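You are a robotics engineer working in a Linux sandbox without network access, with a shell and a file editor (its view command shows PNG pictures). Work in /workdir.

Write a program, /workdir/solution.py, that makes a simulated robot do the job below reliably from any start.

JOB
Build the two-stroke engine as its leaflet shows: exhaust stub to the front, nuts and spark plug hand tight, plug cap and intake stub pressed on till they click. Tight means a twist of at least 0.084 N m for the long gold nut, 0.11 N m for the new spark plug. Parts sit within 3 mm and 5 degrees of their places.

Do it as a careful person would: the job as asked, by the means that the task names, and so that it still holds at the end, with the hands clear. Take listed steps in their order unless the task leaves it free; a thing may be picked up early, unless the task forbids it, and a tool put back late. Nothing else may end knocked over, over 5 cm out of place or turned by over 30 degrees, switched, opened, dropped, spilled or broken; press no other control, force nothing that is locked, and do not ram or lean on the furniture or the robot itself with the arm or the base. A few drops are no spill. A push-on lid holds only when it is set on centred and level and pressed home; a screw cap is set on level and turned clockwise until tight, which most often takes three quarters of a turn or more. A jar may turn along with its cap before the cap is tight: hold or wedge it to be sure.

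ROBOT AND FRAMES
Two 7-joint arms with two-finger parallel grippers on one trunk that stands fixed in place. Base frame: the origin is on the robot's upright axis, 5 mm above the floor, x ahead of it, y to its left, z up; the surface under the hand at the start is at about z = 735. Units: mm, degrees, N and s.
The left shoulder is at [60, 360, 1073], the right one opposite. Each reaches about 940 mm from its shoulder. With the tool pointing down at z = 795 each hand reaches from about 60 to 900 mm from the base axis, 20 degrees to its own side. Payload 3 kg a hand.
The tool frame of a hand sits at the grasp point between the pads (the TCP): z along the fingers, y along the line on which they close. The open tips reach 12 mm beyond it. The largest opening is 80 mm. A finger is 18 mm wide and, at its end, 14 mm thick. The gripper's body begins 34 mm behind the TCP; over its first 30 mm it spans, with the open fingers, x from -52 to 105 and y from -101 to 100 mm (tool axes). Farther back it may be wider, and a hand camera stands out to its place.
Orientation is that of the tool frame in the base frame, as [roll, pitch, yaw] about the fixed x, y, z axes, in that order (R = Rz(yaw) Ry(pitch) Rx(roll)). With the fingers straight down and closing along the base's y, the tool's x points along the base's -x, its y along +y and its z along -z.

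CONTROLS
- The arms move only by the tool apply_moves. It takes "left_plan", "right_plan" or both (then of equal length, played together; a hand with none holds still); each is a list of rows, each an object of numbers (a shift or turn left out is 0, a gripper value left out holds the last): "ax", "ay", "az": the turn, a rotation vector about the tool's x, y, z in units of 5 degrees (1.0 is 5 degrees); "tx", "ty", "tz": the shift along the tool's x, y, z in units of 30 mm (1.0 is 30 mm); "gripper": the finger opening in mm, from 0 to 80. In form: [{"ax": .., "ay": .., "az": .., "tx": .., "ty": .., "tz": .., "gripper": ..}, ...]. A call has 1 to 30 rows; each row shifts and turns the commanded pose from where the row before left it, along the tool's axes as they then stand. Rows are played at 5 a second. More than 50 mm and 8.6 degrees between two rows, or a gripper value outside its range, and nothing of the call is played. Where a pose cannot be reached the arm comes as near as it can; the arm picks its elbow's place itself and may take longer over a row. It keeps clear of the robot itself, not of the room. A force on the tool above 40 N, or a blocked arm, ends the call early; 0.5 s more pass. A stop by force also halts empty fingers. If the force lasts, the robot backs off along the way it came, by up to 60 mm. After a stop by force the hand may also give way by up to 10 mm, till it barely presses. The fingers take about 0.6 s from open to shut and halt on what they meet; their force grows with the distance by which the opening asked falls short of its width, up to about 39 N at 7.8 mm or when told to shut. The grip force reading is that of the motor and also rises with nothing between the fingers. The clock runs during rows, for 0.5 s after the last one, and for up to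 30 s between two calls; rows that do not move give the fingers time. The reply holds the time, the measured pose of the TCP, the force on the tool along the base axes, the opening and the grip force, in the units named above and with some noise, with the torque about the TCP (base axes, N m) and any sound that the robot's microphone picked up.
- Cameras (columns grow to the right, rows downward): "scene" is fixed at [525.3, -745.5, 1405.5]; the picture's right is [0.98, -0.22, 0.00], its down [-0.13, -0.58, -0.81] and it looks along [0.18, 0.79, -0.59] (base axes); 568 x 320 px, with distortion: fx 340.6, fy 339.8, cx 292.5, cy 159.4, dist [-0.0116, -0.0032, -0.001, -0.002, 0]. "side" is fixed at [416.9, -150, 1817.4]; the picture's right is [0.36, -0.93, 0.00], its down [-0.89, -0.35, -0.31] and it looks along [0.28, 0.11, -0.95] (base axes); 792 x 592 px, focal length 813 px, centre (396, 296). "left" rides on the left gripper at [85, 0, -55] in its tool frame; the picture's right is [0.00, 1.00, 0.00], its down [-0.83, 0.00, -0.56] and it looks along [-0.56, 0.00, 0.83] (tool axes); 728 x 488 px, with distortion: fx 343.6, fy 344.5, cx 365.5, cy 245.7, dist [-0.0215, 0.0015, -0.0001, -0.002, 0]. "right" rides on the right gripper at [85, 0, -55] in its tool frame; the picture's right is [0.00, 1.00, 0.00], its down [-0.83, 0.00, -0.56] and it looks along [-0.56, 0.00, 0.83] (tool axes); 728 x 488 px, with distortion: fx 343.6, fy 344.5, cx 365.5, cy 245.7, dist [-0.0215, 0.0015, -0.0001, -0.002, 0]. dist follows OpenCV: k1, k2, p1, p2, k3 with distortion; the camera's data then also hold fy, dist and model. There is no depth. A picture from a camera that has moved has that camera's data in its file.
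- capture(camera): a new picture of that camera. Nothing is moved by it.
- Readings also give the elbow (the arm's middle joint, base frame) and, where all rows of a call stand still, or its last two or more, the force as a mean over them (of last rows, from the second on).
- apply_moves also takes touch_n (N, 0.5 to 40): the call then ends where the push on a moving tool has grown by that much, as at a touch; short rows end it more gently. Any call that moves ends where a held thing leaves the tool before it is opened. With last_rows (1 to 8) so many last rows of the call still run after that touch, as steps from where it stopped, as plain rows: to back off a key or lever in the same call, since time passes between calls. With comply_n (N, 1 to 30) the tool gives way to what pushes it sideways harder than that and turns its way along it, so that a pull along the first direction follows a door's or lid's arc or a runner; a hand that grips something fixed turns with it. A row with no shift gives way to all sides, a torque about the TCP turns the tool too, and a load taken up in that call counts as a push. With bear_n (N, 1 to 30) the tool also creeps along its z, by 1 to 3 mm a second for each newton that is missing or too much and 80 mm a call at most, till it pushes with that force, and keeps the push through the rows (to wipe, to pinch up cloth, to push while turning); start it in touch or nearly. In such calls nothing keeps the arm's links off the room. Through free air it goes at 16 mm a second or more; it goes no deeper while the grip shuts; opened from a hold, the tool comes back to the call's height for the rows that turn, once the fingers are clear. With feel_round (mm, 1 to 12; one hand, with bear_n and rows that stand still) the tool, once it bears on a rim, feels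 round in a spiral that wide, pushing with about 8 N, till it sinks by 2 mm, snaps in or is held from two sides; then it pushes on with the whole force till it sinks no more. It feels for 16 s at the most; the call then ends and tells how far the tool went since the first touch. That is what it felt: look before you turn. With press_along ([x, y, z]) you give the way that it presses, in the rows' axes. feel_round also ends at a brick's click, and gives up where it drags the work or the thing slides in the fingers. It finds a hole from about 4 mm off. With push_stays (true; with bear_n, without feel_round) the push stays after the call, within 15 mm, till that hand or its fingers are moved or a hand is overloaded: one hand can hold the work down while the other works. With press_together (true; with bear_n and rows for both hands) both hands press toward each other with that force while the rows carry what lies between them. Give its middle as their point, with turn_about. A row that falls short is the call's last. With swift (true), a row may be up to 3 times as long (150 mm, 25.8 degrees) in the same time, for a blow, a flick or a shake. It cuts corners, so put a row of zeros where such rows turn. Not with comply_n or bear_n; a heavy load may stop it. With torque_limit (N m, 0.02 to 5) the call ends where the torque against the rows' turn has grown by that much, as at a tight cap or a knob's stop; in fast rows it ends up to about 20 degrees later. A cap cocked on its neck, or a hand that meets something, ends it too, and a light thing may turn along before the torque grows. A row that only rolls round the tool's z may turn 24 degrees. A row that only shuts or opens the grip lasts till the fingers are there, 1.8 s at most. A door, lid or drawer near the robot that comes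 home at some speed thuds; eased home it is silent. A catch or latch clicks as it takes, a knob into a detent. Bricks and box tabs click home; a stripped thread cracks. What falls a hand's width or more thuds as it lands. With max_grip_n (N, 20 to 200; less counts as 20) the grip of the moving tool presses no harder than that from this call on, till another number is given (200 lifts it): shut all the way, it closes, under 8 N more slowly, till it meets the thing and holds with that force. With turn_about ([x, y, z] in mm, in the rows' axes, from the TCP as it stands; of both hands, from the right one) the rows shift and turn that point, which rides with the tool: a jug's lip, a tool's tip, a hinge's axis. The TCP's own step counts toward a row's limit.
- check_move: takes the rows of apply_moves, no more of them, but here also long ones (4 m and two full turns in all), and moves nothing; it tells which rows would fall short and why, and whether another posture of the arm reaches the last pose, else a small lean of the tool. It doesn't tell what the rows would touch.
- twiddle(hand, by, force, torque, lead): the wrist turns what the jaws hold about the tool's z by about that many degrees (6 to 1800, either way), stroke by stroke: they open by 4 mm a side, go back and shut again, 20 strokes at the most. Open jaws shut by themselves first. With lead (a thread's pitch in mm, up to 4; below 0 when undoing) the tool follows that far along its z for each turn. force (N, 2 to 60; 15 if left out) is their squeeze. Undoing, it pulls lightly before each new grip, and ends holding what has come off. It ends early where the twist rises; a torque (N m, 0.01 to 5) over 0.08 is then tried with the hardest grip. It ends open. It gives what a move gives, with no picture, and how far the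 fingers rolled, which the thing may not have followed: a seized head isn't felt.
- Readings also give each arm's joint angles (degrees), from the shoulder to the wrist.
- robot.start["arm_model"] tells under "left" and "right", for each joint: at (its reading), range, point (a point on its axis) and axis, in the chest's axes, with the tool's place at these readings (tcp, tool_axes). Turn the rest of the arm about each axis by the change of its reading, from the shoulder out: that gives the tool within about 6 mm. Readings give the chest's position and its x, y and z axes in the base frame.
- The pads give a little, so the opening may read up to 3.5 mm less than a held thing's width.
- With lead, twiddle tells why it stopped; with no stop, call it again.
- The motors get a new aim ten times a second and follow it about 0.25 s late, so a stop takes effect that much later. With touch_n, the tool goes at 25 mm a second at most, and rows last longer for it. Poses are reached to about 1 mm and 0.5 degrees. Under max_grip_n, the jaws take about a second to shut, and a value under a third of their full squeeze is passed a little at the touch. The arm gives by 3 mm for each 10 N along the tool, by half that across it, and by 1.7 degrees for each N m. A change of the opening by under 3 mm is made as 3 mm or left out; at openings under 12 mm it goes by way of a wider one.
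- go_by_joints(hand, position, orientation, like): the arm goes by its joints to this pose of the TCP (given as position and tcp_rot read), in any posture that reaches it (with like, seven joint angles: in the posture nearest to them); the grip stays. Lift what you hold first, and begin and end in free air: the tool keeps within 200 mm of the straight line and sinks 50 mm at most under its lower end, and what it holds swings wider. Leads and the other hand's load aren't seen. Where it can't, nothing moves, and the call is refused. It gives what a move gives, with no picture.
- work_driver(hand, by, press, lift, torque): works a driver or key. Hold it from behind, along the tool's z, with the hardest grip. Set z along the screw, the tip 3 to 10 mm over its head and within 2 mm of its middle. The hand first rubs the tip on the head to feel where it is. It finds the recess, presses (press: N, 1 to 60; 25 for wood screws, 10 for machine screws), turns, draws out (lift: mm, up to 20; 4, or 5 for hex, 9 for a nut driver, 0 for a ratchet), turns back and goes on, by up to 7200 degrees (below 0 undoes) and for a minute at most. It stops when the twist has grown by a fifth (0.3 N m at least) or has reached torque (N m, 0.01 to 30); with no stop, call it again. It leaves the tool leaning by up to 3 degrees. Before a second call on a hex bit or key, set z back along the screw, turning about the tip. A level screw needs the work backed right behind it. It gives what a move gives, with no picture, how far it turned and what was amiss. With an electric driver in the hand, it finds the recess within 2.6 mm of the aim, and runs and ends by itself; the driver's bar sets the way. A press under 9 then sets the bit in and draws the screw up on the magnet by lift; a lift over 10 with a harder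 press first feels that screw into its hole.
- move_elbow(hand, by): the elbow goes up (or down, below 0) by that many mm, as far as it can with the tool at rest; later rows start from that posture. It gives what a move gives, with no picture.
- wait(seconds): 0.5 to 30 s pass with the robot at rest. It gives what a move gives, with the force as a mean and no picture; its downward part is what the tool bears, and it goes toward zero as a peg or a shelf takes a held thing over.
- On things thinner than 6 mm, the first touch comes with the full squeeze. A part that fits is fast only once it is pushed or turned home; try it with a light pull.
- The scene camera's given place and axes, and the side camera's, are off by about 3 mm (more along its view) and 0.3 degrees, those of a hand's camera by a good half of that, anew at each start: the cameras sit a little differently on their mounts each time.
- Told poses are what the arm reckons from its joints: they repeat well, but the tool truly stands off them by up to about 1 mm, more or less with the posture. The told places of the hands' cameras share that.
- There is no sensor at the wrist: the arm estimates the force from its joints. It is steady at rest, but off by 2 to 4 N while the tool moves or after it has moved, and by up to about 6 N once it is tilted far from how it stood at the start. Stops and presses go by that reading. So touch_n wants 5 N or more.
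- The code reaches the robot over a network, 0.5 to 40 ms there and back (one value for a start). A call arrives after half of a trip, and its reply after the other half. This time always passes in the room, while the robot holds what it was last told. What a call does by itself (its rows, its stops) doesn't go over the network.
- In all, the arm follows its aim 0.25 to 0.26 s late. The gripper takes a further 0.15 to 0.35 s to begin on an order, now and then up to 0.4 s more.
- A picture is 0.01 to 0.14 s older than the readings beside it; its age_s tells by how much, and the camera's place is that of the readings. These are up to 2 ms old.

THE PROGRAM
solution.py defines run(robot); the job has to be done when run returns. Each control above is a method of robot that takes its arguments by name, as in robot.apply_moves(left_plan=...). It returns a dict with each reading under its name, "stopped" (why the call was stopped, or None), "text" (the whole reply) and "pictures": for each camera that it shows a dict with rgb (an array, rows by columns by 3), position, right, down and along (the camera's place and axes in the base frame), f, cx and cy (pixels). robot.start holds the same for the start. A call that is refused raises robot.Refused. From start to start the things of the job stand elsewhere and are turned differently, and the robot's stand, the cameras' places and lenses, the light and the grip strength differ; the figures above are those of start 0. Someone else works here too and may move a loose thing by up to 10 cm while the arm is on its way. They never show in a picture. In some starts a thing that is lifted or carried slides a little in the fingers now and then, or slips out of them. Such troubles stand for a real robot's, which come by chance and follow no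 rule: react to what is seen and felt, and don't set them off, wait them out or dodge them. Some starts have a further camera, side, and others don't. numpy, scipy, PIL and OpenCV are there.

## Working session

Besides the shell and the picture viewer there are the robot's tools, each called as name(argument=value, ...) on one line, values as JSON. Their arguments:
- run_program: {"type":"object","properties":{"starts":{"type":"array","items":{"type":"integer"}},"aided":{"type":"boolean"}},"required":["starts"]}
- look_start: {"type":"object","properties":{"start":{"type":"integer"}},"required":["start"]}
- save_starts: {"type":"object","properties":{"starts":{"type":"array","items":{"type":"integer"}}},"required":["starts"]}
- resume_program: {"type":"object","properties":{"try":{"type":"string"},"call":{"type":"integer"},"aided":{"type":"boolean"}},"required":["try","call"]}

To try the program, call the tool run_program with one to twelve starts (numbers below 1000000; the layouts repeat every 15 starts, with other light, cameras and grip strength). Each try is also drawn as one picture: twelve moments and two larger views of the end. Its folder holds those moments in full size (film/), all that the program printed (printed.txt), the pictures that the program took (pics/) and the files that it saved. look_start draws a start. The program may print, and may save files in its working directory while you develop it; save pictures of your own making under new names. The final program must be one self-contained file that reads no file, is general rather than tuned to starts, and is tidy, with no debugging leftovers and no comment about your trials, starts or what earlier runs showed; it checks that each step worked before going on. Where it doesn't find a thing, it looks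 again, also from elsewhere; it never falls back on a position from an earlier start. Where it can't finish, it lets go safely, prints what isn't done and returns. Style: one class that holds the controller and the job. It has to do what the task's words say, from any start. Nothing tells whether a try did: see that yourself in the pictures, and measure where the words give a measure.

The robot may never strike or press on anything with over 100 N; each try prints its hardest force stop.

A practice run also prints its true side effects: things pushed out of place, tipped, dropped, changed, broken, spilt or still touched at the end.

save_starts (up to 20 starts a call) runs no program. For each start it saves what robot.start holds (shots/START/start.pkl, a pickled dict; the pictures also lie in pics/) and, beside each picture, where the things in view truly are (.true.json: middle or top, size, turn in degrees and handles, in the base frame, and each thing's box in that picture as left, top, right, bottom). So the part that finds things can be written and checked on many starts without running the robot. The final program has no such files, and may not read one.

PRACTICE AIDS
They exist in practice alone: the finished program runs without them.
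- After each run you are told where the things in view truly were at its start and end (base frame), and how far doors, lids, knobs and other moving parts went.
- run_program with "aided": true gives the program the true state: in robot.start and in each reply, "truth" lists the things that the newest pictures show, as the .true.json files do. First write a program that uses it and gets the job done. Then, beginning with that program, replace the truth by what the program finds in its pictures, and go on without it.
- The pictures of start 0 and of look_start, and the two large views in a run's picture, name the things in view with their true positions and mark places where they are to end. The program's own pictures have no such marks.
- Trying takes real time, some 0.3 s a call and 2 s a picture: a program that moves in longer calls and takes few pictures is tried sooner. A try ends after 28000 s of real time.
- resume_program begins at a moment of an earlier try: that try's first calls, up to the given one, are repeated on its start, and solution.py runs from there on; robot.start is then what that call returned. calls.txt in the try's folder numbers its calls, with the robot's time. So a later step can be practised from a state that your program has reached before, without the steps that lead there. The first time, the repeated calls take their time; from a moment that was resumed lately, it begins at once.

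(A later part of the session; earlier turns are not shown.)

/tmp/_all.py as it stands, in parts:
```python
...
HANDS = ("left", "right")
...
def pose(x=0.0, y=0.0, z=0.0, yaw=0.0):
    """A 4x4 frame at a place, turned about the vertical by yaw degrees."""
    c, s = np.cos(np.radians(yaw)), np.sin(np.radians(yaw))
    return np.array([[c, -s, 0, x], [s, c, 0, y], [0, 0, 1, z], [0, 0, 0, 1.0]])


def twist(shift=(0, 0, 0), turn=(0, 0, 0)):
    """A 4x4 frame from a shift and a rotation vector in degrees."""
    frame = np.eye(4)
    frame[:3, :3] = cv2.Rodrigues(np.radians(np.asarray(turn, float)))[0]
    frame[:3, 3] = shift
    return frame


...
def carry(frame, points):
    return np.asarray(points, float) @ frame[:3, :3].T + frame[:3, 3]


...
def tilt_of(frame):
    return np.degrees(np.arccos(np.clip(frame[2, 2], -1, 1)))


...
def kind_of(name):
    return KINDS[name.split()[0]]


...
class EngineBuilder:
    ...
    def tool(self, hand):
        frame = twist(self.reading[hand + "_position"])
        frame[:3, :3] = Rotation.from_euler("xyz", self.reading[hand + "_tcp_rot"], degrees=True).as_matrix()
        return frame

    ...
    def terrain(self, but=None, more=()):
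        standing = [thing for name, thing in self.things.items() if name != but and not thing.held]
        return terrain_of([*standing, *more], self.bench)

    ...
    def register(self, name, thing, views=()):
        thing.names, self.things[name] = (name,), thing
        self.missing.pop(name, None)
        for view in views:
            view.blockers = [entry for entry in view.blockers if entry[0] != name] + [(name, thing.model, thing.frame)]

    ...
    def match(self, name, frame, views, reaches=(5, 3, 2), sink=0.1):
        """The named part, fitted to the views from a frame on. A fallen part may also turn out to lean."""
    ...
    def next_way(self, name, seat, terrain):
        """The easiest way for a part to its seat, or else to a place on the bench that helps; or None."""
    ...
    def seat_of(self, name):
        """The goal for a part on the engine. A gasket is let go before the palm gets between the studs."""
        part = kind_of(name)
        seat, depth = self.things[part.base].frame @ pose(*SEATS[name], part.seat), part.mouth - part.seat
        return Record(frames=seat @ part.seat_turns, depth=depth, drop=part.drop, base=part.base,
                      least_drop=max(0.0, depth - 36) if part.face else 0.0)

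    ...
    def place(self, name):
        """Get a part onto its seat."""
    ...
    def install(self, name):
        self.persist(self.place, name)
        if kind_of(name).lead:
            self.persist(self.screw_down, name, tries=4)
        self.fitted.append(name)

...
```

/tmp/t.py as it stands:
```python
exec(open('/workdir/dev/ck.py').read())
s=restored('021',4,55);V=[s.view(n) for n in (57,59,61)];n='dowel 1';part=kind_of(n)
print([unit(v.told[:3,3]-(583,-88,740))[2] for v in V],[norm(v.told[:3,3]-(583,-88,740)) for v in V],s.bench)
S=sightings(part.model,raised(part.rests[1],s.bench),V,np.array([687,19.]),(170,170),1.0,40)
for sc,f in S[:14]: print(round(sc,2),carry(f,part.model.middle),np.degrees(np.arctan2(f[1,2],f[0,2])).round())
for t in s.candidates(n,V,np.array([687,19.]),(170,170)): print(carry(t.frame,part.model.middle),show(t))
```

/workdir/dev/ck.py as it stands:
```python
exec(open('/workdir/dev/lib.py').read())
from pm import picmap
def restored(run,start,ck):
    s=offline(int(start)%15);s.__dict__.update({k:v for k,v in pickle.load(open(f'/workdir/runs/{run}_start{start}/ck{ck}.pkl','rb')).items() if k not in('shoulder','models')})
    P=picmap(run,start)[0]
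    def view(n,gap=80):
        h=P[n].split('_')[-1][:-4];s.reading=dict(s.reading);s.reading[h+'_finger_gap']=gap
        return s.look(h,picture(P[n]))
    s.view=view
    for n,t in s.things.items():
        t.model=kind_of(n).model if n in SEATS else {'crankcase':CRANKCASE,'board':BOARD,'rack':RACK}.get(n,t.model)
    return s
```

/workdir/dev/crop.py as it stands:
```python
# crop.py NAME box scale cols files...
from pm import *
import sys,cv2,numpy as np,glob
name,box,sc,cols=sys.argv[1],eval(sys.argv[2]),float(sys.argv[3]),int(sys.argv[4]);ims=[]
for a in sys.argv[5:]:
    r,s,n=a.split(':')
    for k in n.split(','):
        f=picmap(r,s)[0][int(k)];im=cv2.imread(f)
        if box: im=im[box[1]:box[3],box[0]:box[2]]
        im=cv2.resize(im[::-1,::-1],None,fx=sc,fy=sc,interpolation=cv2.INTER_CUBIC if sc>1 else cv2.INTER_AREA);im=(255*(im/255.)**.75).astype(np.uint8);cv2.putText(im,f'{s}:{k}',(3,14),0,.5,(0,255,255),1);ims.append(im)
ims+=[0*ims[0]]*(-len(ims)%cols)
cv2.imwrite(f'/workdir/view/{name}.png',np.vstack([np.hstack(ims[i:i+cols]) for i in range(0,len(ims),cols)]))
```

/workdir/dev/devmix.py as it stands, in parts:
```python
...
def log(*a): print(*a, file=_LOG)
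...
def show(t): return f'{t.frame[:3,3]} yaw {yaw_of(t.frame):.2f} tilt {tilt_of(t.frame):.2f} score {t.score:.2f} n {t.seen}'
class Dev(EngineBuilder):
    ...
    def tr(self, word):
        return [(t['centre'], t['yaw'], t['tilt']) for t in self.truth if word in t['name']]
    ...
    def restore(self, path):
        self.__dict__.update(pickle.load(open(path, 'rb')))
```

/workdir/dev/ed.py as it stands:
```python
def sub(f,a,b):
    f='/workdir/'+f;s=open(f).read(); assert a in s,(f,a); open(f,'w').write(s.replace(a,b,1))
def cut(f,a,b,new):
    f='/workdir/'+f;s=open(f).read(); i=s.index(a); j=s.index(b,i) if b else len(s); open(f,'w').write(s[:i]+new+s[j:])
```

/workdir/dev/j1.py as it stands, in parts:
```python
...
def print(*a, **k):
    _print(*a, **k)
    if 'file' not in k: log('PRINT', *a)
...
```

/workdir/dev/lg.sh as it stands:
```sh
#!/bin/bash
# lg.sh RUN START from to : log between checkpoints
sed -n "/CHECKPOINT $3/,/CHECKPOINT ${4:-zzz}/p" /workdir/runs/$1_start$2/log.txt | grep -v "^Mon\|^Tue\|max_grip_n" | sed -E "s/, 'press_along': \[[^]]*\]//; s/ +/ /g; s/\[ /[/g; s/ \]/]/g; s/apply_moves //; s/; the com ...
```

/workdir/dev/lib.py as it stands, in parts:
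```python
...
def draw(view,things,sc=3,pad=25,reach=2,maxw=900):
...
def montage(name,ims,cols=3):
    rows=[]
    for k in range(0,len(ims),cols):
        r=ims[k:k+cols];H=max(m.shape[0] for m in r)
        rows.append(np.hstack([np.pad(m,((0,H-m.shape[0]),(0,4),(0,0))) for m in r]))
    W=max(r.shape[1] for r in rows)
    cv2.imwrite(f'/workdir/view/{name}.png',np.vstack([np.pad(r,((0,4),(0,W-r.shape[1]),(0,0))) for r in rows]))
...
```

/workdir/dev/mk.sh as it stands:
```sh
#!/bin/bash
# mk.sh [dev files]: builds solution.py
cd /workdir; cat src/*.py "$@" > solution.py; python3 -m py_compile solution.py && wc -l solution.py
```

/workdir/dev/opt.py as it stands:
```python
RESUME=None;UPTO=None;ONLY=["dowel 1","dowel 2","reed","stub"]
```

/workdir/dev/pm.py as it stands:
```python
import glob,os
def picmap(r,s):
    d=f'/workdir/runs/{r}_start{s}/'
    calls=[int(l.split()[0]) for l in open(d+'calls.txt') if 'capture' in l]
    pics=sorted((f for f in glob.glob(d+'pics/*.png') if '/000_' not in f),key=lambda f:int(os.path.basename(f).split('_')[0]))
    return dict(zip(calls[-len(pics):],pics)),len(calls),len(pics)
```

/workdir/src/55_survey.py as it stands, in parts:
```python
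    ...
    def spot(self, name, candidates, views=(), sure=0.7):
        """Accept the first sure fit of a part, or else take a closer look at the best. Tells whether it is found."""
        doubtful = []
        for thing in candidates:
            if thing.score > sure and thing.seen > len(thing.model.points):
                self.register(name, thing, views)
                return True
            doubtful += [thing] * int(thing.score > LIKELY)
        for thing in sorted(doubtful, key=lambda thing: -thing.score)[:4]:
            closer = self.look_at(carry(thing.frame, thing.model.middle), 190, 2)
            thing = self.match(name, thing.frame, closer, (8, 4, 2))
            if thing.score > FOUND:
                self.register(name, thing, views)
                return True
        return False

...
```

```bash
cd /workdir/dev && sed -i '1a sys.path.insert(0,"/workdir/dev")' ck.py; export OMP_NUM_THREADS=1; python3 /tmp/t.py
```

```text
[np.float64(0.7745158836881663), np.float64(0.6968394947337938), np.float64(0.9974868042718017)] [np.float64(296.9596942347564), np.float64(332.07073041748197), np.float64(282.9110107436613)] 734.6712149139637
0.26 [582.5  -89.   739.92] 0.0
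0.26 [589.66 -63.44 739.92] 168.0
0.22 [589.5  -64.   739.92] 0.0
0.22 [582.66 -87.44 739.92] 168.0
0.21 [583.34 -93.44 739.92] 12.0
0.21 [694.66 -83.44 739.92] 168.0
0.2 [ 580.32 -107.87  739.92] 72.0
0.2 [792.5  -37.   739.92] 0.0
0.19 [695.78 -81.54 739.92] 84.0
0.19 [791.66 -37.44 739.92] 168.0
0.19 [ 582.66 -106.44  739.92] 168.0
0.17 [694.5  -83.   739.92] 0.0
0.16 [773.68 -42.87 739.92] 108.0
0.15 [790.5   -2.   739.92] 0.0
[735.65 177.19 742.16] [735.65 177.19 734.66] yaw -0.00 tilt 0.00 score 0.38 n 217
[749.74 174.34 742.16] [749.74 174.34 734.66] yaw -0.00 tilt 0.00 score 0.32 n 217
[762.99 171.98 742.16] [762.99 171.98 734.66] yaw -0.00 tilt 0.00 score 0.44 n 218
[627.13 126.02 749.97] [627.13 126.02 742.47] yaw 0.00 tilt 0.00 score 0.52 n 108
[731.93 100.69 749.96] [731.93 100.69 742.46] yaw 0.00 tilt 0.00 score 0.46 n 216
[602.5  -67.01 749.99] [602.5  -67.01 742.49] yaw -0.00 tilt 0.00 score 0.31 n 295
[780.35 -41.5  775.33] [780.35 -41.5  767.83] yaw 0.00 tilt 0.00 score 0.28 n 326
[637.36  72.62 834.18] [637.36  72.62 826.68] yaw -0.00 tilt 0.00 score 0.27 n 175
[583.2  -90.13 739.9 ] [575.77 -91.11 739.91] yaw -176.89 tilt 90.01 score 0.52 n 320
[583.45 -94.08 739.93] [576.33 -96.43 739.93] yaw 11.82 tilt 90.00 score 0.34 n 278
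[582.91 -89.13 739.93] [590.4  -88.78 740.04] yaw 91.13 tilt 90.80 score 0.62 n 321
[616.    77.5  747.72] [608.5   77.5  747.72] yaw 0.00 tilt 90.00 score 0.00 n 0
[616.16  78.06 747.72] [623.5   76.5  747.72] yaw 168.00 tilt 90.00 score 0.00 n 0
[ 581.3  -106.61  754.46] [ 588.39 -109.05  754.46] yaw 158.32 tilt 90.00 score 0.24 n 322
[779.12 -28.65 772.95] [771.73 -29.89 772.95] yaw 178.93 tilt 90.01 score 0.32 n 322
[780.61 -30.54 773.05] [787.85 -32.51 773.05] yaw -54.21 tilt 90.00 score 0.33 n 316
[653.75 -35.74 809.87] [654.01 -43.23 809.88] yaw -94.55 tilt 90.01 score 0.36 n 318
[653.69 -39.61 809.84] [661.06 -41.   809.84] yaw -11.58 tilt 90.03 score 0.23 n 325
[660.62  99.38 829.02] [667.79  98.18 827.18] yaw 128.57 tilt 75.78 score 0.72 n 64
[653.85  85.2  830.71] [661.18  83.73 830.12] yaw 164.70 tilt 85.53 score 0.76 n 43
[654.85  89.69 831.92] [647.37  90.23 831.92] yaw -6.21 tilt 90.00 score 0.46 n 60
```

```bash
cd /workdir/dev && cat > /tmp/t.py <<'EOF'
exec(open('/workdir/dev/ck.py').read())
s=restored('021',4,55);V=[s.view(n) for n in (78,80)];n='dowel 1';part=kind_of(n);ims=[]
for dy in (-12,-6,0,6,12):
    f=pose(583,-89,s.bench+5.25,dy)@twist(turn=(0,90,0))@pose(z=-7.5)
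    t=s.match(n,f,V,(8,4,2));print(dy,carry(t.frame,part.model.middle),np.degrees(np.arctan2(t.frame[1,2],t.frame[0,2])).round(1),show(t))
    if dy==0: ims+=[draw(v,[t],6,14) for v in V]
montage('a',ims,2)
s.register(n,t);t0=time.time();w=s.next_way(n,s.seat_of(n),s.terrain(n));print(w and (w.cost,w.detour,w.grip.width,180-tilt_of(w.like@w.tool)),time.time()-t0)
EOF
export OMP_NUM_THREADS=1; python3 /tmp/t.py
```

```text
-12 [582.39 -88.84 739.93] -8.8 [574.98 -87.69 739.93] yaw -11.50 tilt 90.00 score 0.56 n 198
-6 [582.36 -88.9  739.92] -7.8 [574.93 -87.89 739.92] yaw -6.68 tilt 90.00 score 0.58 n 209
0 [582.34 -89.13 739.9 ] -6.6 [574.89 -88.27 739.9 ] yaw 178.52 tilt 90.00 score 0.57 n 208
6 [582.31 -89.44 739.91] -5.6 [574.85 -88.71 739.91] yaw -178.51 tilt 90.01 score 0.60 n 204
12 [582.31 -89.46 739.91] -5.3 [574.84 -88.76 739.91] yaw -174.68 tilt 90.01 score 0.60 n 202
(np.float64(17.498041887802035), 2, 15, np.float64(0.006989997881362342)) 19.868297338485718
```

View /workdir/view/a.png

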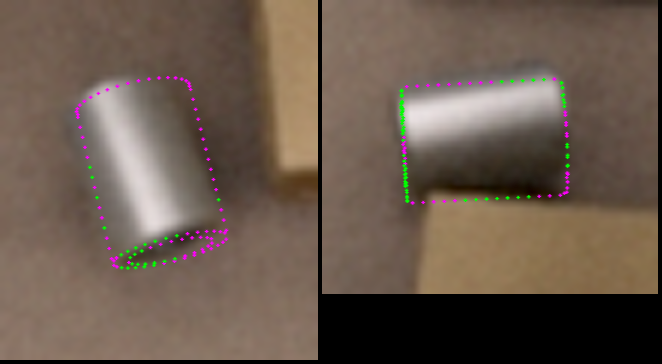

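```bash
cd /workdir && cat > /tmp/e.py <<'EOF'
import sys; sys.path.insert(0,'/workdir/dev')
from ed import *
sub('src/55_survey.py','key=lambda thing: -thing.score)[:4]:','key=lambda thing: -thing.score * thing.seen / (thing.seen + 40))[:4]:')
EOF
python3 /tmp/e.py; echo 'RESUME=None;UPTO=None;ONLY=None' > dev/opt.py; dev/mk.sh dev/devmix.py dev/opt.py dev/j1.py
```

```text
1743 solution.py
```

run_program(starts=[4,8,5], aided=true)

```text
start 4: the program ran to its end; ended at 456 s after 300 calls; force stops 0; side effects: none; picture: runs/023_start4/film.png
truly, at the start (base frame, mm): green base gasket middle [737.0, 361.0, 751.0], turned -92.0 degrees; copper head gasket middle [847.0, 357.0, 751.0], turned -92.0 degrees; finned cylinder barrel middle [441.0, 60.0, 766.0], turned -67.0 degrees; small finned head middle [751.0, 224.0, 748.0], turned 167.0 degrees; hollow dowel middle [598.0, -367.0, 742.0], turned -87.0 degrees; hollow dowel middle [778.0, -396.0, 742.0], turned 44.0 degrees; thick black washer middle [645.0, -150.0, 759.0], turned -106.0 degrees; thick black washer middle [631.0, -198.0, 759.0], turned -106.0 degrees; thick black washer middle [617.0, -246.0, 759.0], turned -106.0 degrees; thick black washer middle [604.0, -294.0, 759.0], turned -106.0 degrees; reed valve middle [781.0, -26.0, 751.0], turned 92.0 degrees; long gold nut middle [595.0, -135.0, 758.0], turned -106.0 degrees; long gold nut middle [581.0, -184.0, 758.0], turned -106.0 degrees; long gold nut middle [567.0, -232.0, 758.0], turned -106.0 degrees; long gold nut middle [554.0, -280.0, 758.0], turned -106.0 degrees; new spark plug middle [675.0, -262.0, 774.0], turned -106.0 degrees
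truly, at the end (base frame, mm): green base gasket middle [666.0, 53.0, 842.0], turned -102.0 degrees; copper head gasket middle [847.0, 357.0, 751.0], turned -92.0 degrees; finned cylinder barrel middle [441.0, 60.0, 766.0], turned -67.0 degrees; small finned head middle [751.0, 224.0, 748.0], turned 167.0 degrees; hollow dowel middle [688.0, 20.0, 831.0], turned -61.0 degrees; hollow dowel middle [644.0, 85.0, 829.0], turned 93.0 degrees; thick black washer middle [645.0, -150.0, 759.0], turned -106.0 degrees; thick black washer middle [631.0, -198.0, 759.0], turned -106.0 degrees; thick black washer middle [617.0, -246.0, 759.0], turned -106.0 degrees; thick black washer middle [604.0, -294.0, 759.0], turned -106.0 degrees; reed valve middle [781.0, -26.0, 751.0], turned 92.0 degrees; long gold nut middle [595.0, -135.0, 758.0], turned -106.0 degrees; long gold nut middle [581.0, -184.0, 758.0], turned -106.0 degrees; long gold nut middle [567.0, -232.0, 758.0], turned -106.0 degrees; long gold nut middle [554.0, -280.0, 758.0], turned -106.0 degrees; new spark plug middle [675.0, -262.0, 774.0], turned -106.0 degrees
The green base gasket: it is not on its seat.
The green base gasket: it could not be found.
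The green base gasket: it could not be found.
FAILED RuntimeError('search failed twice')
fitted 2

start 8: the program ran to its end; ended at 436 s after 288 calls; force stops 0; side effects: none; picture: runs/023_start8/film.png
truly, at the start (base frame, mm): green base gasket middle [520.0, 569.0, 764.0], turned -69.0 degrees; copper head gasket middle [623.0, 609.0, 764.0], turned -69.0 degrees; finned cylinder barrel middle [482.0, 413.0, 779.0], turned -5.0 degrees; small finned head middle [635.0, 455.0, 761.0], turned -86.0 degrees; hollow dowel middle [829.0, 212.0, 755.0], turned -89.0 degrees; hollow dowel middle [504.0, 241.0, 755.0], turned 112.0 degrees; thick black washer middle [680.0, 78.0, 772.0], turned -73.0 degrees; thick black washer middle [694.0, 30.0, 772.0], turned -73.0 degrees; thick black washer middle [709.0, -18.0, 772.0], turned -73.0 degrees; thick black washer middle [724.0, -65.0, 772.0], turned -73.0 degrees; reed valve middle [538.0, -4.0, 764.0], turned -79.0 degrees; long gold nut middle [630.0, 63.0, 771.0], turned -73.0 degrees; long gold nut middle [645.0, 15.0, 771.0], turned -73.0 degrees; long gold nut middle [659.0, -33.0, 771.0], turned -73.0 degrees; long gold nut middle [674.0, -81.0, 771.0], turned -73.0 degrees; new spark plug middle [766.0, 0.0, 787.0], turned -73.0 degrees
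truly, at the end (base frame, mm): green base gasket middle [643.0, 267.0, 840.0], turned -77.0 degrees; copper head gasket middle [623.0, 609.0, 764.0], turned -69.0 degrees; finned cylinder barrel middle [482.0, 413.0, 779.0], turned -5.0 degrees; small finned head middle [635.0, 455.0, 761.0], turned -86.0 degrees; hollow dowel middle [609.0, 289.0, 844.0], turned -133.0 degrees; hollow dowel middle [677.0, 247.0, 844.0], turned 80.0 degrees; thick black washer middle [680.0, 78.0, 772.0], turned -73.0 degrees; thick black washer middle [694.0, 30.0, 772.0], turned -73.0 degrees; thick black washer middle [709.0, -18.0, 772.0], turned -73.0 degrees; thick black washer middle [724.0, -65.0, 772.0], turned -73.0 degrees; reed valve middle [538.0, -4.0, 764.0], turned -79.0 degrees; long gold nut middle [630.0, 63.0, 771.0], turned -73.0 degrees; long gold nut middle [645.0, 15.0, 771.0], turned -73.0 degrees; long gold nut middle [659.0, -33.0, 771.0], turned -73.0 degrees; long gold nut middle [674.0, -81.0, 771.0], turned -73.0 degrees; new spark plug middle [766.0, 0.0, 787.0], turned -73.0 degrees
The green base gasket: it is not on its seat.
The green base gasket: it could not be found.
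The green base gasket: it could not be found.
FAILED RuntimeError('search failed twice')
fitted 2

start 5: the program ran to its end; ended at 1548 s after 658 calls; force stops 0; side effects: none; picture: runs/023_start5/film.png
truly, at the start (base frame, mm): green base gasket middle [630.0, 527.0, 764.0], turned -91.0 degrees; copper head gasket middle [740.0, 526.0, 764.0], turned -91.0 degrees; finned cylinder barrel middle [730.0, 396.0, 778.0], turned 89.0 degrees; small finned head middle [499.0, 226.0, 760.0], turned 70.0 degrees; hollow dowel middle [819.0, 152.0, 755.0], turned -17.0 degrees; hollow dowel middle [796.0, 194.0, 755.0], turned -142.0 degrees; thick black washer middle [637.0, -36.0, 772.0], turned -87.0 degrees; thick black washer middle [640.0, -86.0, 772.0], turned -87.0 degrees; thick black washer middle [643.0, -136.0, 772.0], turned -87.0 degrees; thick black washer middle [646.0, -186.0, 772.0], turned -87.0 degrees; reed valve middle [526.0, 97.0, 764.0], turned 128.0 degrees; long gold nut middle [585.0, -39.0, 770.0], turned -87.0 degrees; long gold nut middle [588.0, -89.0, 770.0], turned -87.0 degrees; long gold nut middle [591.0, -139.0, 770.0], turned -87.0 degrees; long gold nut middle [594.0, -189.0, 770.0], turned -87.0 degrees; new spark plug middle [703.0, -133.0, 786.0], turned -87.0 degrees
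truly, at the end (base frame, mm): green base gasket middle [658.0, 188.0, 840.0], turned -86.0 degrees; copper head gasket middle [658.0, 187.0, 903.0], turned -86.0 degrees; finned cylinder barrel middle [649.0, 187.0, 872.0], turned -87.0 degrees; small finned head middle [659.0, 188.0, 917.0], turned 94.0 degrees; hollow dowel middle [688.0, 161.0, 842.0], turned -29.0 degrees; hollow dowel middle [629.0, 214.0, 843.0], turned 162.0 degrees; thick black washer middle [685.0, 217.0, 932.0], turned -72.0 degrees; thick black washer middle [632.0, 159.0, 932.0], turned -41.0 degrees; thick black washer middle [688.0, 162.0, 932.0], turned -70.0 degrees; thick black washer middle [628.0, 214.0, 932.0], turned -92.0 degrees; reed valve middle [664.0, 107.0, 810.0], turned -86.0 degrees; long gold nut middle [685.0, 218.0, 942.0], turned -44.0 degrees; long gold nut middle [632.0, 158.0, 942.0], turned -42.0 degrees; long gold nut middle [688.0, 162.0, 942.0], turned -50.0 degrees; long gold nut middle [629.0, 214.0, 942.0], turned -49.0 degrees; new spark plug middle [659.0, 188.0, 951.0], turned -78.0 degrees
fitted 18
```

```bash
cd /workdir; for s in 4 8; do W=230 dev/lg.sh 023 $s green search | head -20; echo; done; W=200 dev/lg.sh 023 5 green "washer 1"
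```

```text
CHECKPOINT green call 128 clock 217.1
PLAN green left c0 det0 tilt 0 grip 0 w64 yaw 178 turn 43 span 599 open 76 0s
 at [737.25 360.9 750.09] yaw -92.08 tilt 0.04 score 0.92 n 957 
 hold #141 [-0.7 -0.28 -9.15] r[-0.13 -0.09 -89.83] 0.84/290 firm 63.0
 hold #145 [-0.67 -0.27 -9.15] r[-0.29 -0.12 -89.79] 0.84/290 firm 63.0
 hold #148 [-0.67 -0.28 -9.16] r[-0.48 -0.11 -89.87] 0.84/290 firm 63.0
 line_up ([0.16 0.34 91.03] r[0. -0. 0.04], drop 69.8)
 lower 69.4 [-0.12 0.22 69.37] r[-0.13 -0.38 -0.04]
 guide #154 h 2.4 [-0.38 -1.25 93.56] r[1.22 0.08 0.34] [45.43 85.63 55.02] [12.54 30.19 14.67] 0.00/216
 guide #161 h -0.4 [1.18 1.38 90.82] r[-0.4 -0.27 0.01] [42.2 43.34 37.92] [12.54 30.19 14.67] 0.00/406
 LOSE #161 green [665.56 52.3 825.74] [([666.0, 53.0, 842.0], -102.0, 11), ([847.0, 357.0, 751.0], -92.0, 0)]
PRINT The green base gasket: it is not on its seat.
 guide #162 h 0.8 [0.26 0.31 92.02] r[0.08 -0.19 -0.23] [74.56 112.89 81.78] [12.54 30.19 14.67] 0.00/210
 guide #168 h 0.1 [1.1 1.04 91.25] r[-0.15 -0.29 -0.43] [41.85 48.85 38.61] [12.54 30.19 14.67] 0.40/412
 LOSE #168 green [665.56 52.3 825.74] [([666.0, 53.0, 842.0], -102.0, 11), ([847.0, 357.0, 751.0], -92.0, 0)]
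CHECKPOINT search call 168 clock 263.1

CHECKPOINT green call 109 clock 174.6
PLAN green left c0 det0 tilt 0 grip 0 w64 yaw -159 turn 42 span 428 open 76 0s
 at [520.49 568.61 763.32] yaw -68.78 tilt 0.03 score 0.91 n 957 
 hold #122 [0.13 -0.18 -9.27] r[0.12 -0.09 -90.05] 0.86/289 firm 63.2
 hold #126 [0.12 -0.2 -9.3] r[0.15 -0.1 -90.05] 0.83/289 firm 63.2
 hold #133 [0.13 -0.2 -9.31] r[0.21 -0.15 -90.02] 0.84/289 firm 63.2
 line_up ([0.26 0.36 91.08] r[0. 0. -0.05], drop 69.8)
 lower 69.6 [0.12 0.1 69.63] r[0.13 -0.07 -0.13]
 guide #139 h -0.1 [0.33 0.48 91.06] r[0.63 -0.01 -0.23] [40.65 91.9 52.88] [11.01 30.03 14.22] 0.00/209
 guide #148 h 0.2 [-0.15 0.4 91.41] r[-0.26 -0.08 -0.1] [46.75 80.64 55.74] [11.01 30.03 14.22] 0.00/421
 LOSE #148 green [642.62 267.38 838.59] [([643.0, 267.0, 840.0], -77.0, 0), ([623.0, 609.0, 764.0], -69.0, 0)]
PRINT The green base gasket: it is not on its seat.
 guide #149 h 0.2 [0.03 -0.14 91.43] r[0.71 -0.06 -0.05] [73.24 125.19 86.67] [11.01 30.03 14.22] 0.00/213
 guide #155 h 0.1 [-0.1 0.08 91.26] r[1.42 0.21 -0.06] [47.15 80.99 54.12] [11.01 30.03 14.22] 0.00/425
 LOSE #155 green [642.62 267.38 838.59] [([643.0, 267.0, 840.0], -77.0, 0), ([623.0, 609.0, 764.0], -69.0, 0)]
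CHECKPOINT search call 155 clock 229.5

CHECKPOINT green call 120 clock 185.0
PLAN green left c0 det0 tilt 0 grip 0 w64 yaw 179 turn 28 span 514 open 76 0s
 at [629.89 526.25 762.56] yaw -90.58 tilt 0.02 score 0.91 n 957 
 hold #132 [-0.2 -0.42 -9.71] r[-0.36 0.3 -89.89] 0.86/290 firm 63.0
 hold #136 [-0.23 -0.46 -9.71] r[-0.4 0.26 -89.97] 0.83/290 firm 63.0
 hold #139 [-0.25 -0.45 -9.71] r[-0.42 0.21 -89.98] 0.84/290 firm 63.0
 line_up ([0.25 0.21 90.72] r[0. 0. 0.04], drop 69.8)
 lower 69.6 [0.28 0.03 69.61] r[0.2 0.07 0.09]
 guide #145 h -0.3 [0.71 0.33 90.87] r[0.72 0.02 0.15] [62.3 104.86 71.43] [29.69 52.79 30.23] 0.76/212
CHECKPOINT barrel call 145 clock 214.1
PLAN barrel left c1 det0 tilt 0 grip 0 w26.5 yaw -91 turn 131 span 609 open 38 0s
 at [721.1 395.71 747.06] yaw 89.08 tilt 0.04 score 0.77 n 1301 
 hold #158 [-0.3 30.37 -61.17] r[-0.03 -0.23 0.09] 0.77/386 firm 24.1
 hold #161 [-0.35 30.33 -61.1] r[-0.01 -0.27 0.16] 0.84/393 firm 24.1
 hold #167 [-0.32 30.3 -61.11] r[-0.05 -0.29 0.15] 0.82/393 firm 24.1
 line_up ([-0.11 -0.21 95.95] r[-0. 0. -0.08], drop 1.0)
 #169 left {touch_n: 6} p[627.1, 186.3, 912.6] F[0.7, -1.8, -4.5] gap 24.1/39.7 row 24: TOUCH
 #170 left {bear_n: 9, feel_round: 3} p[627.1, 185.4, 901.8] F[1.6, -0.6, -3.1] gap 24.1/39.8 the left tool went since the first touch: [-0.2, -0.6, -10.8] | row 5: it sank and bears again, or is held
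 lower -1.9 [0.5 0.27 -1.89] r[0.75 -0.49 -0.15]
 guide #174 h -0.5 [0.3 0.23 93.49] r[-0.07 -0.26 -0.25] 0.82/398
CHECKPOINT copper call 174 clock 257.9
PLAN copper left c0 det0 tilt 0 grip 0 w64 yaw 179 turn 31 span 619 open 76 0s
 at [739.8 524.98 762.38] yaw -90.57 tilt 0.03 score 0.88 n 939 
 hold #186 [0.04 -0.47 -9.72] r[-0.21 0.05 -89.78] 0.85/284 firm 63.0
 hold #190 [0.02 -0.5 -9.73] r[-0.23 0.03 -89.86] 0.81/284 firm 63.0
 hold #195 [0.02 -0.47 -9.73] r[-0.17 -0.07 -89.84] 0.81/284 firm 63.0
 line_up ([0.16 0.19 154.96] r[0. 0. 0.01], drop 5.7)
 lower 6.4 [0.4 -0.24 6.35] r[0.24 -0.25 0.27]
 guide #201 h -0.1 [0.52 -0.08 155.15] r[0.05 -0.02 0.22] [128.08 70.52 35.2] [81.7 41.8 20.24] 0.90/286
CHECKPOINT head call 201 clock 288.8
PLAN head left c0 det0 tilt 12 grip 12 w34 yaw 160 turn 43 span 425 open 44 0s
 #204 joints left [17. 10. 0. 136. -1. 45. -2.] [3. 0. -3. 0. 1. 0. -0.]
 at [498.23 225.74 746.57] yaw -109.86 tilt 0.04 score 0.94 n 1688 
 hold #214 [4.33 -0.42 -23.97] r[9.63 -9.64 -89.63] 0.93/481 LOOSE 33.8
 hold #218 [4.28 -0.42 -23.97] r[9.61 -9.61 -89.61] 0.93/481 firm 33.8
 hold #221 [4.28 -0.42 -23.97] r[9.62 -9.6 -89.62] 0.94/481 firm 33.8
 line_up ([0.31 0.43 155.92] r[0. 0. -0.1], drop 0.0)
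 #223 left {touch_n: 6} p[659.8, 187.6, 927.3] F[1.2, -0.9, -0.1] gap 33.8/40.1 row 10: TOUCH
 lower -0.0 [0.3 0.33 -0.01] r[-0.06 0.01 0.12]
 guide #227 h -0.1 [0.57 0.88 156.43] r[0.04 0.02 0.15] 0.90/509
CHECKPOINT washer 1 call 227 clock 319.9
```

```bash
cd /workdir && W=200 dev/lg.sh 023 4 "dowel 1" green | grep -v " hold\|joints"; grep " guide" runs/023_start5/log.txt | sed -n 7,11p; cd dev;  python3 crop.py a "(214,120,514,400)" 1.3 3 023:4:128,148,154,158,161,168
```

```text
CHECKPOINT dowel 1 call 60 clock 129.5
PLAN dowel 1 right c1 det0 tilt 0 grip 0 w10.5 yaw -165 turn -29 span 464 open 20 0s
 at [598.39 -366.86 734.14] yaw 15.00 tilt 0.00 score 0.76 n 321 
 line_up ([27.4 28.15 86.67] r[0. -0. 149.92], drop 63.0)
 #82 right {touch_n: 6} p[688.1, 20.3, 924.3] F[1.4, 0.8, -1.5] gap 9.6/37.7 row 6: TOUCH
 #83 right {bear_n: 9, feel_round: 3} p[688.5, 21.1, 896.8] F[-2.5, 0.3, 0.1] gap 9.6/37.9 the right tool went since the first touch: [0.4, 0.9, 0.0] | row 5: it sank and bears again, or is held from 
 lower 59.7 [2.13 0.31 59.74] r[0.29 -0.07 0.1]
 guide #87 h 0.3 [27.8 27.13 87.75] r[-0.37 0.48 0.] 0.47/69
 guide #95 h 1.8 [27.3 27.76 89.33] r[-0.49 -0.49 0.] 0.70/145
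CHECKPOINT dowel 2 call 95 clock 177.2
PLAN dowel 2 right c1 det0 tilt 0 grip 0 w10.5 yaw 180 turn -42 span 642 open 20 0s
 at [778.83 -396.02 734.54] yaw -0.00 tilt 0.01 score 0.82 n 321 
 line_up ([-28.73 -27.72 87.28] r[0. -0. 149.97], drop 59.0)
 #123 right {touch_n: 6} p[643.0, 84.6, 946.1] F[1.8, 1.4, -0.2] gap 9.9/37.7 row 6: TOUCH
 #124 right {bear_n: 9, feel_round: 3} p[643.9, 85.8, 897.0] F[-0.5, 1.4, 0.3] gap 9.9/38.3 the right tool went since the first touch: [0.6, 0.9, -48.6] | row 5: it sank and bears again, or is held fr
 lower 57.0 [2.16 -0.19 57.02] r[-0. 0.09 -0.05]
 guide #128 h 2.1 [-27.85 -28.54 89.64] r[-0.93 0.94 0.] 0.71/73
CHECKPOINT green call 128 clock 217.1
 guide #253 h 1.4 [-27.96  26.98 184.54] r[ 2.56 -1.73  0.  ] [45.14 41.31 41.51] [32.53 29.88 27.46] 0.61/95
 guide #279 h -0.9 [ 28.04 -27.82 182.23] r[ 0.41  0.11 -0.  ] [57.34 53.15 53.8 ] [28.13 25.48 23.74] 0.80/96
 guide #310 h -0.8 [ 28.09  27.98 182.29] r[-0.01  0.07 -0.  ] [34.77 31.89 30.93] [30.17 28.26 25.72] 0.81/96
 guide #338 h -0.5 [-28.13 -27.95 182.64] r[-0.05 -0.57  0.  ] [41.14 37.43 36.29] [25.86 23.98 21.12] 0.69/96
 guide #362 h -0.0 [-28.03  27.74 192.26] r[-0.11  0.27 30.06] 0.89/150
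```

View /workdir/view/a.png

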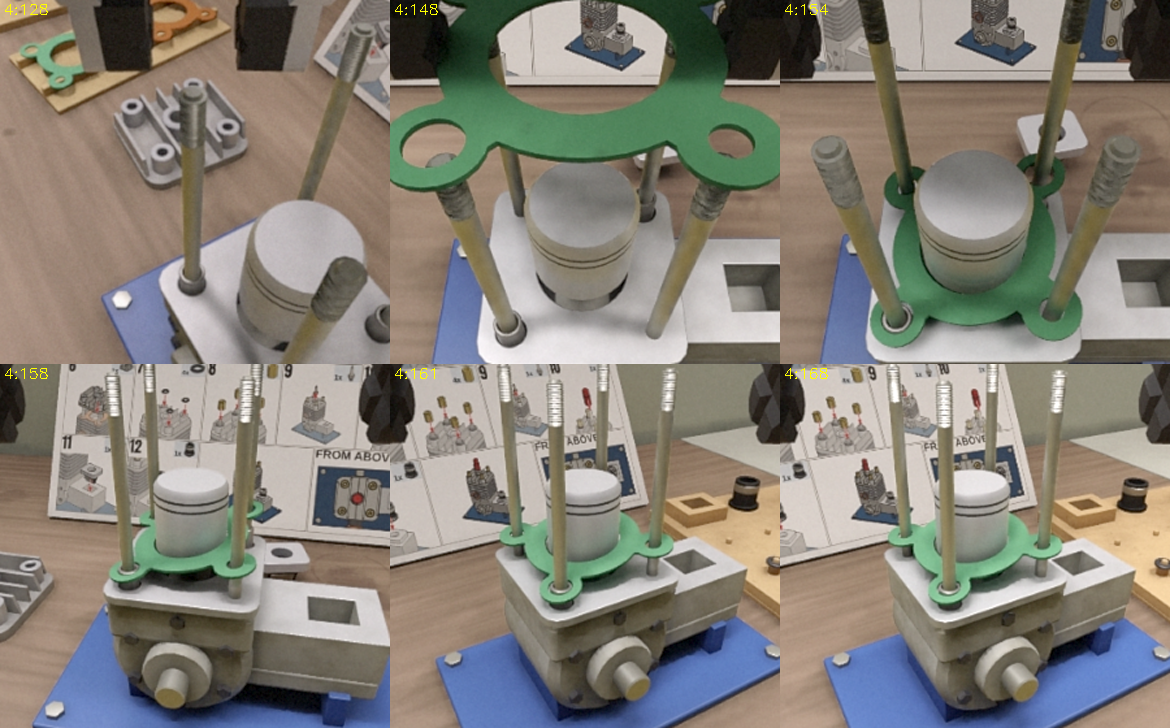

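```bash
cd /workdir && cat > dev/e3.py <<'EOF'

def run(robot):
    s = Dev(robot); s.restore('/workdir/runs/023_start4/ck128.pkl'); s.ncall = 154
    s.aim = {h: s.tool(h) for h in HANDS}; s.hand = 'left'
    s.things['green'].frame = s.seat_of('green').frames[0]; s.fitted.append('green')
    try: s.install('barrel')
    except Exception as e: log(traceback.format_exc()); print('FAILED', repr(e))
    print(s.tr('green'), s.tr('barrel'), s.tr('dowel'))
EOF
dev/mk.sh dev/devmix.py dev/opt.py dev/j1.py dev/e3.py
```

```text
1751 solution.py
```

resume_program(try="023_start4", call=154, aided=true)

```text
start 4: the program ran to its end; ended at 321 s after 50 calls; force stops 0; side effects: none; picture: runs/024_start4/film.png
truly, at the start (base frame, mm): green base gasket middle [737.0, 361.0, 751.0], turned -92.0 degrees; copper head gasket middle [847.0, 357.0, 751.0], turned -92.0 degrees; finned cylinder barrel middle [441.0, 60.0, 766.0], turned -67.0 degrees; small finned head middle [751.0, 224.0, 748.0], turned 167.0 degrees; hollow dowel middle [598.0, -367.0, 742.0], turned -87.0 degrees; hollow dowel middle [778.0, -396.0, 742.0], turned 44.0 degrees; thick black washer middle [645.0, -150.0, 759.0], turned -106.0 degrees; thick black washer middle [631.0, -198.0, 759.0], turned -106.0 degrees; thick black washer middle [617.0, -246.0, 759.0], turned -106.0 degrees; thick black washer middle [604.0, -294.0, 759.0], turned -106.0 degrees; reed valve middle [781.0, -26.0, 751.0], turned 92.0 degrees; long gold nut middle [595.0, -135.0, 758.0], turned -106.0 degrees; long gold nut middle [581.0, -184.0, 758.0], turned -106.0 degrees; long gold nut middle [567.0, -232.0, 758.0], turned -106.0 degrees; long gold nut middle [554.0, -280.0,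 758.0], turned -106.0 degrees; new spark plug middle [675.0, -262.0, 774.0], turned -106.0 degrees
truly, at the end (base frame, mm): green base gasket middle [665.0, 52.0, 827.0], turned -100.0 degrees; copper head gasket middle [847.0, 357.0, 751.0], turned -92.0 degrees; finned cylinder barrel middle [657.0, 55.0, 859.0], turned -101.0 degrees; small finned head middle [751.0, 224.0, 748.0], turned 167.0 degrees; hollow dowel middle [688.0, 20.0, 830.0], turned -61.0 degrees; hollow dowel middle [644.0, 85.0, 829.0], turned 93.0 degrees; thick black washer middle [645.0, -150.0, 759.0], turned -106.0 degrees; thick black washer middle [631.0, -198.0, 759.0], turned -106.0 degrees; thick black washer middle [617.0, -246.0, 759.0], turned -106.0 degrees; thick black washer middle [604.0, -294.0, 759.0], turned -106.0 degrees; reed valve middle [781.0, -26.0, 751.0], turned 92.0 degrees; long gold nut middle [595.0, -135.0, 758.0], turned -106.0 degrees; long gold nut middle [581.0, -184.0, 758.0], turned -106.0 degrees; long gold nut middle [567.0, -232.0, 758.0], turned -106.0 degrees; long gold nut middle [554.0, -280.0, 758.0], turned -106.0 degrees; new spark plug middle [675.0, -262.0, 774.0], turned -106.0 degrees
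The cylinder barrel: it was no longer at its place.
[([665.0, 52.0, 827.0], -100.0, 0)] [([657.0, 55.0, 859.0], -101.0, 0)] [([688.0, 20.0, 830.0], -61.0, 3), ([644.0, 85.0, 829.0], 93.0, 1)]
```

```bash
cd /workdir && dev/lg.sh 024 4 barrel | tail -9; cat > dev/e3.py <<'EOF'

def run(robot):
    s = Dev(robot); s.restore('/workdir/runs/023_start4/ck128.pkl')
    old = s.seat_of
    def seat_of(n):
        g = old(n); g.least_drop = 0.0; return g
    Dev.seat_of = lambda s, n: seat_of(n)
    Dev.search = lambda s, n: 1 / 0
    try: s.place('green')
    except Exception as e: log(traceback.format_exc()); print('FAILED', repr(e))
    print(s.tr('green'), s.tr('dowel'))
EOF
dev/mk.sh dev/devmix.py dev/opt.py dev/j1.py dev/e3.py
```

```text
 hold #186 [-0.53 31.74 -62.18] r[-0.24 0.18 -90.13] 0.77/519 firm 26.1
 hold #196 [-0.52 31.74 -62.18] r[-0.23 0.18 -90.11] 0.75/519 firm 26.1
 line_up ([-0.53 0.69 93.69] r[0. -0. 0.01], drop 0.0)
 #198 right {touch_n: 6} p[660.6, 21.5, 921.9] F[0.5, 0.1, -7.3] gap 26.1/38.0 row 18: TOUCH
 #199 right {bear_n: 9, feel_round: 3} p[659.7, 21.8, 890.2] F[-0.6, 0.8, -4.6] gap 26.1/38.4 the right tool went since the first touch: [-1.1, 0.2, -10.4] | row 5: it sank and bears again, or is held from two 
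 #200 right {touch_n: 6} p[659.5, 21.5, 890.3] F[-1.0, 1.4, -5.3] gap 26.1/38.1 row 1: TOUCH
 lower 0.2 [-0.35 -0.41 0.17] r[0.34 0.47 -0.54]
 guide #204 h -0.1 [-0.76 0.42 93.92] r[-0.01 0.18 -0.21] 0.80/497
PRINT [([665.0, 52.0, 827.0], -100.0, 0)] [([657.0, 55.0, 859.0], -101.0, 0)] [([688.0, 20.0, 830.0], -61.0, 3), ([644.0, 85.0, 829.0], 93.0, 1)]
1754 solution.py
```

resume_program(try="023_start4", call=128, aided=true)

```text
start 4: the program ran to its end; ended at 261 s after 38 calls; force stops 0; side effects: none; picture: runs/025_start4/film.png
truly, at the start (base frame, mm): green base gasket middle [737.0, 361.0, 751.0], turned -92.0 degrees; copper head gasket middle [847.0, 357.0, 751.0], turned -92.0 degrees; finned cylinder barrel middle [441.0, 60.0, 766.0], turned -67.0 degrees; small finned head middle [751.0, 224.0, 748.0], turned 167.0 degrees; hollow dowel middle [598.0, -367.0, 742.0], turned -87.0 degrees; hollow dowel middle [778.0, -396.0, 742.0], turned 44.0 degrees; thick black washer middle [645.0, -150.0, 759.0], turned -106.0 degrees; thick black washer middle [631.0, -198.0, 759.0], turned -106.0 degrees; thick black washer middle [617.0, -246.0, 759.0], turned -106.0 degrees; thick black washer middle [604.0, -294.0, 759.0], turned -106.0 degrees; reed valve middle [781.0, -26.0, 751.0], turned 92.0 degrees; long gold nut middle [595.0, -135.0, 758.0], turned -106.0 degrees; long gold nut middle [581.0, -184.0, 758.0], turned -106.0 degrees; long gold nut middle [567.0, -232.0, 758.0], turned -106.0 degrees; long gold nut middle [554.0, -280.0, 758.0], turned -106.0 degrees; new spark plug middle [675.0, -262.0, 774.0], turned -106.0 degrees
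truly, at the end (base frame, mm): green base gasket middle [666.0, 52.0, 827.0], turned -101.0 degrees; copper head gasket middle [847.0, 357.0, 751.0], turned -92.0 degrees; finned cylinder barrel middle [441.0, 60.0, 766.0], turned -67.0 degrees; small finned head middle [751.0, 224.0, 748.0], turned 167.0 degrees; hollow dowel middle [688.0, 20.0, 831.0], turned -61.0 degrees; hollow dowel middle [644.0, 85.0, 829.0], turned 93.0 degrees; thick black washer middle [645.0, -150.0, 759.0], turned -106.0 degrees; thick black washer middle [631.0, -198.0, 759.0], turned -106.0 degrees; thick black washer middle [617.0, -246.0, 759.0], turned -106.0 degrees; thick black washer middle [604.0, -294.0, 759.0], turned -106.0 degrees; reed valve middle [781.0, -26.0, 751.0], turned 92.0 degrees; long gold nut middle [595.0, -135.0, 758.0], turned -106.0 degrees; long gold nut middle [581.0, -184.0, 758.0], turned -106.0 degrees; long gold nut middle [567.0, -232.0, 758.0], turned -106.0 degrees; long gold nut middle [554.0, -280.0, 758.0], turned -106.0 degrees; new spark plug middle [675.0, -262.0, 774.0], turned -106.0 degrees
FAILED Setback('it is not on its seat')
[([666.0, 52.0, 827.0], -101.0, 0)] [([688.0, 20.0, 831.0], -61.0, 0), ([644.0, 85.0, 829.0], 93.0, 1)]
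```

```bash
cd /workdir && cut -c1-220 runs/025_start4/log.txt | head -20
```

```text
PLAN green left c0 det0 tilt 12 grip 12 w64 yaw 178 turn 43 span 642 open 76 0s
 at [737.27 360.95 750.2 ] yaw -92.07 tilt 0.04 score 0.91 n 957 
  #138 apply_moves left {'max_grip_n': 20} p[738.1, 361.0, 759.6] F[0.7, -0.9, -0.5] gap 63.0/18.1 
 hold #141 [ 1.26 -0.23 -9.45] r[  9.5   -9.38 -89.69] 0.84/296 firm 63.0
 hold #145 [ 1.22 -0.24 -9.45] r[  9.4   -9.25 -89.71] 0.81/296 firm 63.0
 hold #153 [ 1.19 -0.23 -9.44] r[  9.38  -9.21 -89.68] 0.78/296 firm 63.0
 line_up ('[ 0.1   0.31 90.88] r[0.   0.   0.04]', 'drop 67.9')
 lower 68.1 [ 0.3  -0.23 68.09] r[-0.17 -0.1   0.04]
 guide #159 h -0.4 [ 0.24  0.08 90.8 ] r[ 0.48 -0.21  0.01] [ 51.68 101.17  62.08] [16.57 36.93 18.64] 0.00/217
 guide #166 h 0.5 [ 0.2   0.37 91.72] r[-0.02  0.02  0.1 ] [ 86.39 145.55 102.47] [16.57 36.93 18.64] 0.00/418
 LOSE #166 green [665.56  52.3  825.74] [([666.0, 52.0, 827.0], -101.0, 0), ([847.0, 357.0, 751.0], -92.0, 0)]
Traceback (most recent call last):
  File "solution.py", line 1752, in run
    try: s.place('green')
         ~~~~~~~^^^^^^^^^
  File "solution.py", line 1578, in place
    if self.confirm(name) > 2.5 and not (part.slides_down or part.pressed):
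       ~~~~~~~~~~~~^^^^^^
  File "solution.py", line 1544, in confirm
    self.lose(name, place, "it is not on its seat")
```

```bash
cd /workdir && ls runs/023_start5 | head -40 | tr '\n' ' '; W=200 dev/lg.sh 023 8 "dowel 1" green | grep -v " hold\|joints"; W=200 dev/lg.sh 023 5 "dowel 1" green | grep "guide\|lower\|PLAN\|TOUCH"
```

```text
calls.txt ck120.pkl ck145.pkl ck174.pkl ck201.pkl ck227.pkl ck253.pkl ck279.pkl ck310.pkl ck338.pkl ck373.pkl ck410.pkl ck453.pkl ck487.pkl ck524.pkl ck561.pkl ck57.pkl ck623.pkl ck90.pkl film film.png log.txt pics printed.txt solution.py CHECKPOINT dowel 1 call 56 clock 93.5
PLAN dowel 1 left c1 det0 tilt 12 grip 12 w10.5 yaw 165 turn 45 span 427 open 20 0s
 at [505.09 240.6 746.49] yaw -15.00 tilt 0.00 score 0.88 n 321 
 line_up ([28.24 28.08 87.26] r[0. 0. 29.95], drop 90.9)
 lower 91.1 [0.51 0.14 91.13] r[0.1 0.07 0.19]
 guide #81 h 2.1 [27.89 28.09 89.63] r[0.85 0.42 -0.] 0.66/73
CHECKPOINT dowel 2 call 81 clock 135.1
PLAN dowel 2 left c2 det0 tilt 0 grip 0 w10.5 yaw 180 turn 56 span 702 open 20 0s
 at [829.09 211.36 747.37] yaw -0.00 tilt 0.00 score 0.83 n 321 
 line_up ([-27.24 -27.69 87.23] r[0. -0. 29.97], drop 57.7)
 #104 left {touch_n: 6} p[608.9, 288.0, 943.4] F[4.5, -0.9, -0.1] gap 9.8/38.9 row 5: TOUCH
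 #105 left {bear_n: 9, feel_round: 3} p[609.6, 287.3, 910.0] F[-2.2, 0.9, 0.8] gap 9.8/38.5 the left tool went since the first touch: [0.4, -0.8, 0.0] | row 5: it sank and bears again, or is held from
 lower 56.7 [2.34 -0.08 56.74] r[0.23 0.04 0.24]
 guide #109 h 1.9 [-28.25 -28.02 89.35] r[-0.99 -0.64 0.] 0.75/72
CHECKPOINT green call 109 clock 174.6
PLAN dowel 1 left c15 det0 tilt 17 grip 12 w10.5 yaw -153 turn 77 span 710 open 20 CRAMPED swivel 0 0s
 lower 94.9 [0.27 0.12 94.88] r[0.1 0.1 -0.25]
 guide #90 h 0.1 [28.3 28.03 87.56] r[-0.28 1.35 -0.] 0.61/68
PLAN dowel 2 left c10 det0 tilt 12 grip 12 w10.5 yaw -165 turn 69 span 714 open 20 CRAMPED swivel 0 0s
 lower 60.9 [0.34 0.29 60.88] r[0.02 -0.06 0.11]
 guide #120 h 3.3 [-27.45 -28.25 90.84] r[0.05 0.28 0.] 0.64/77
```

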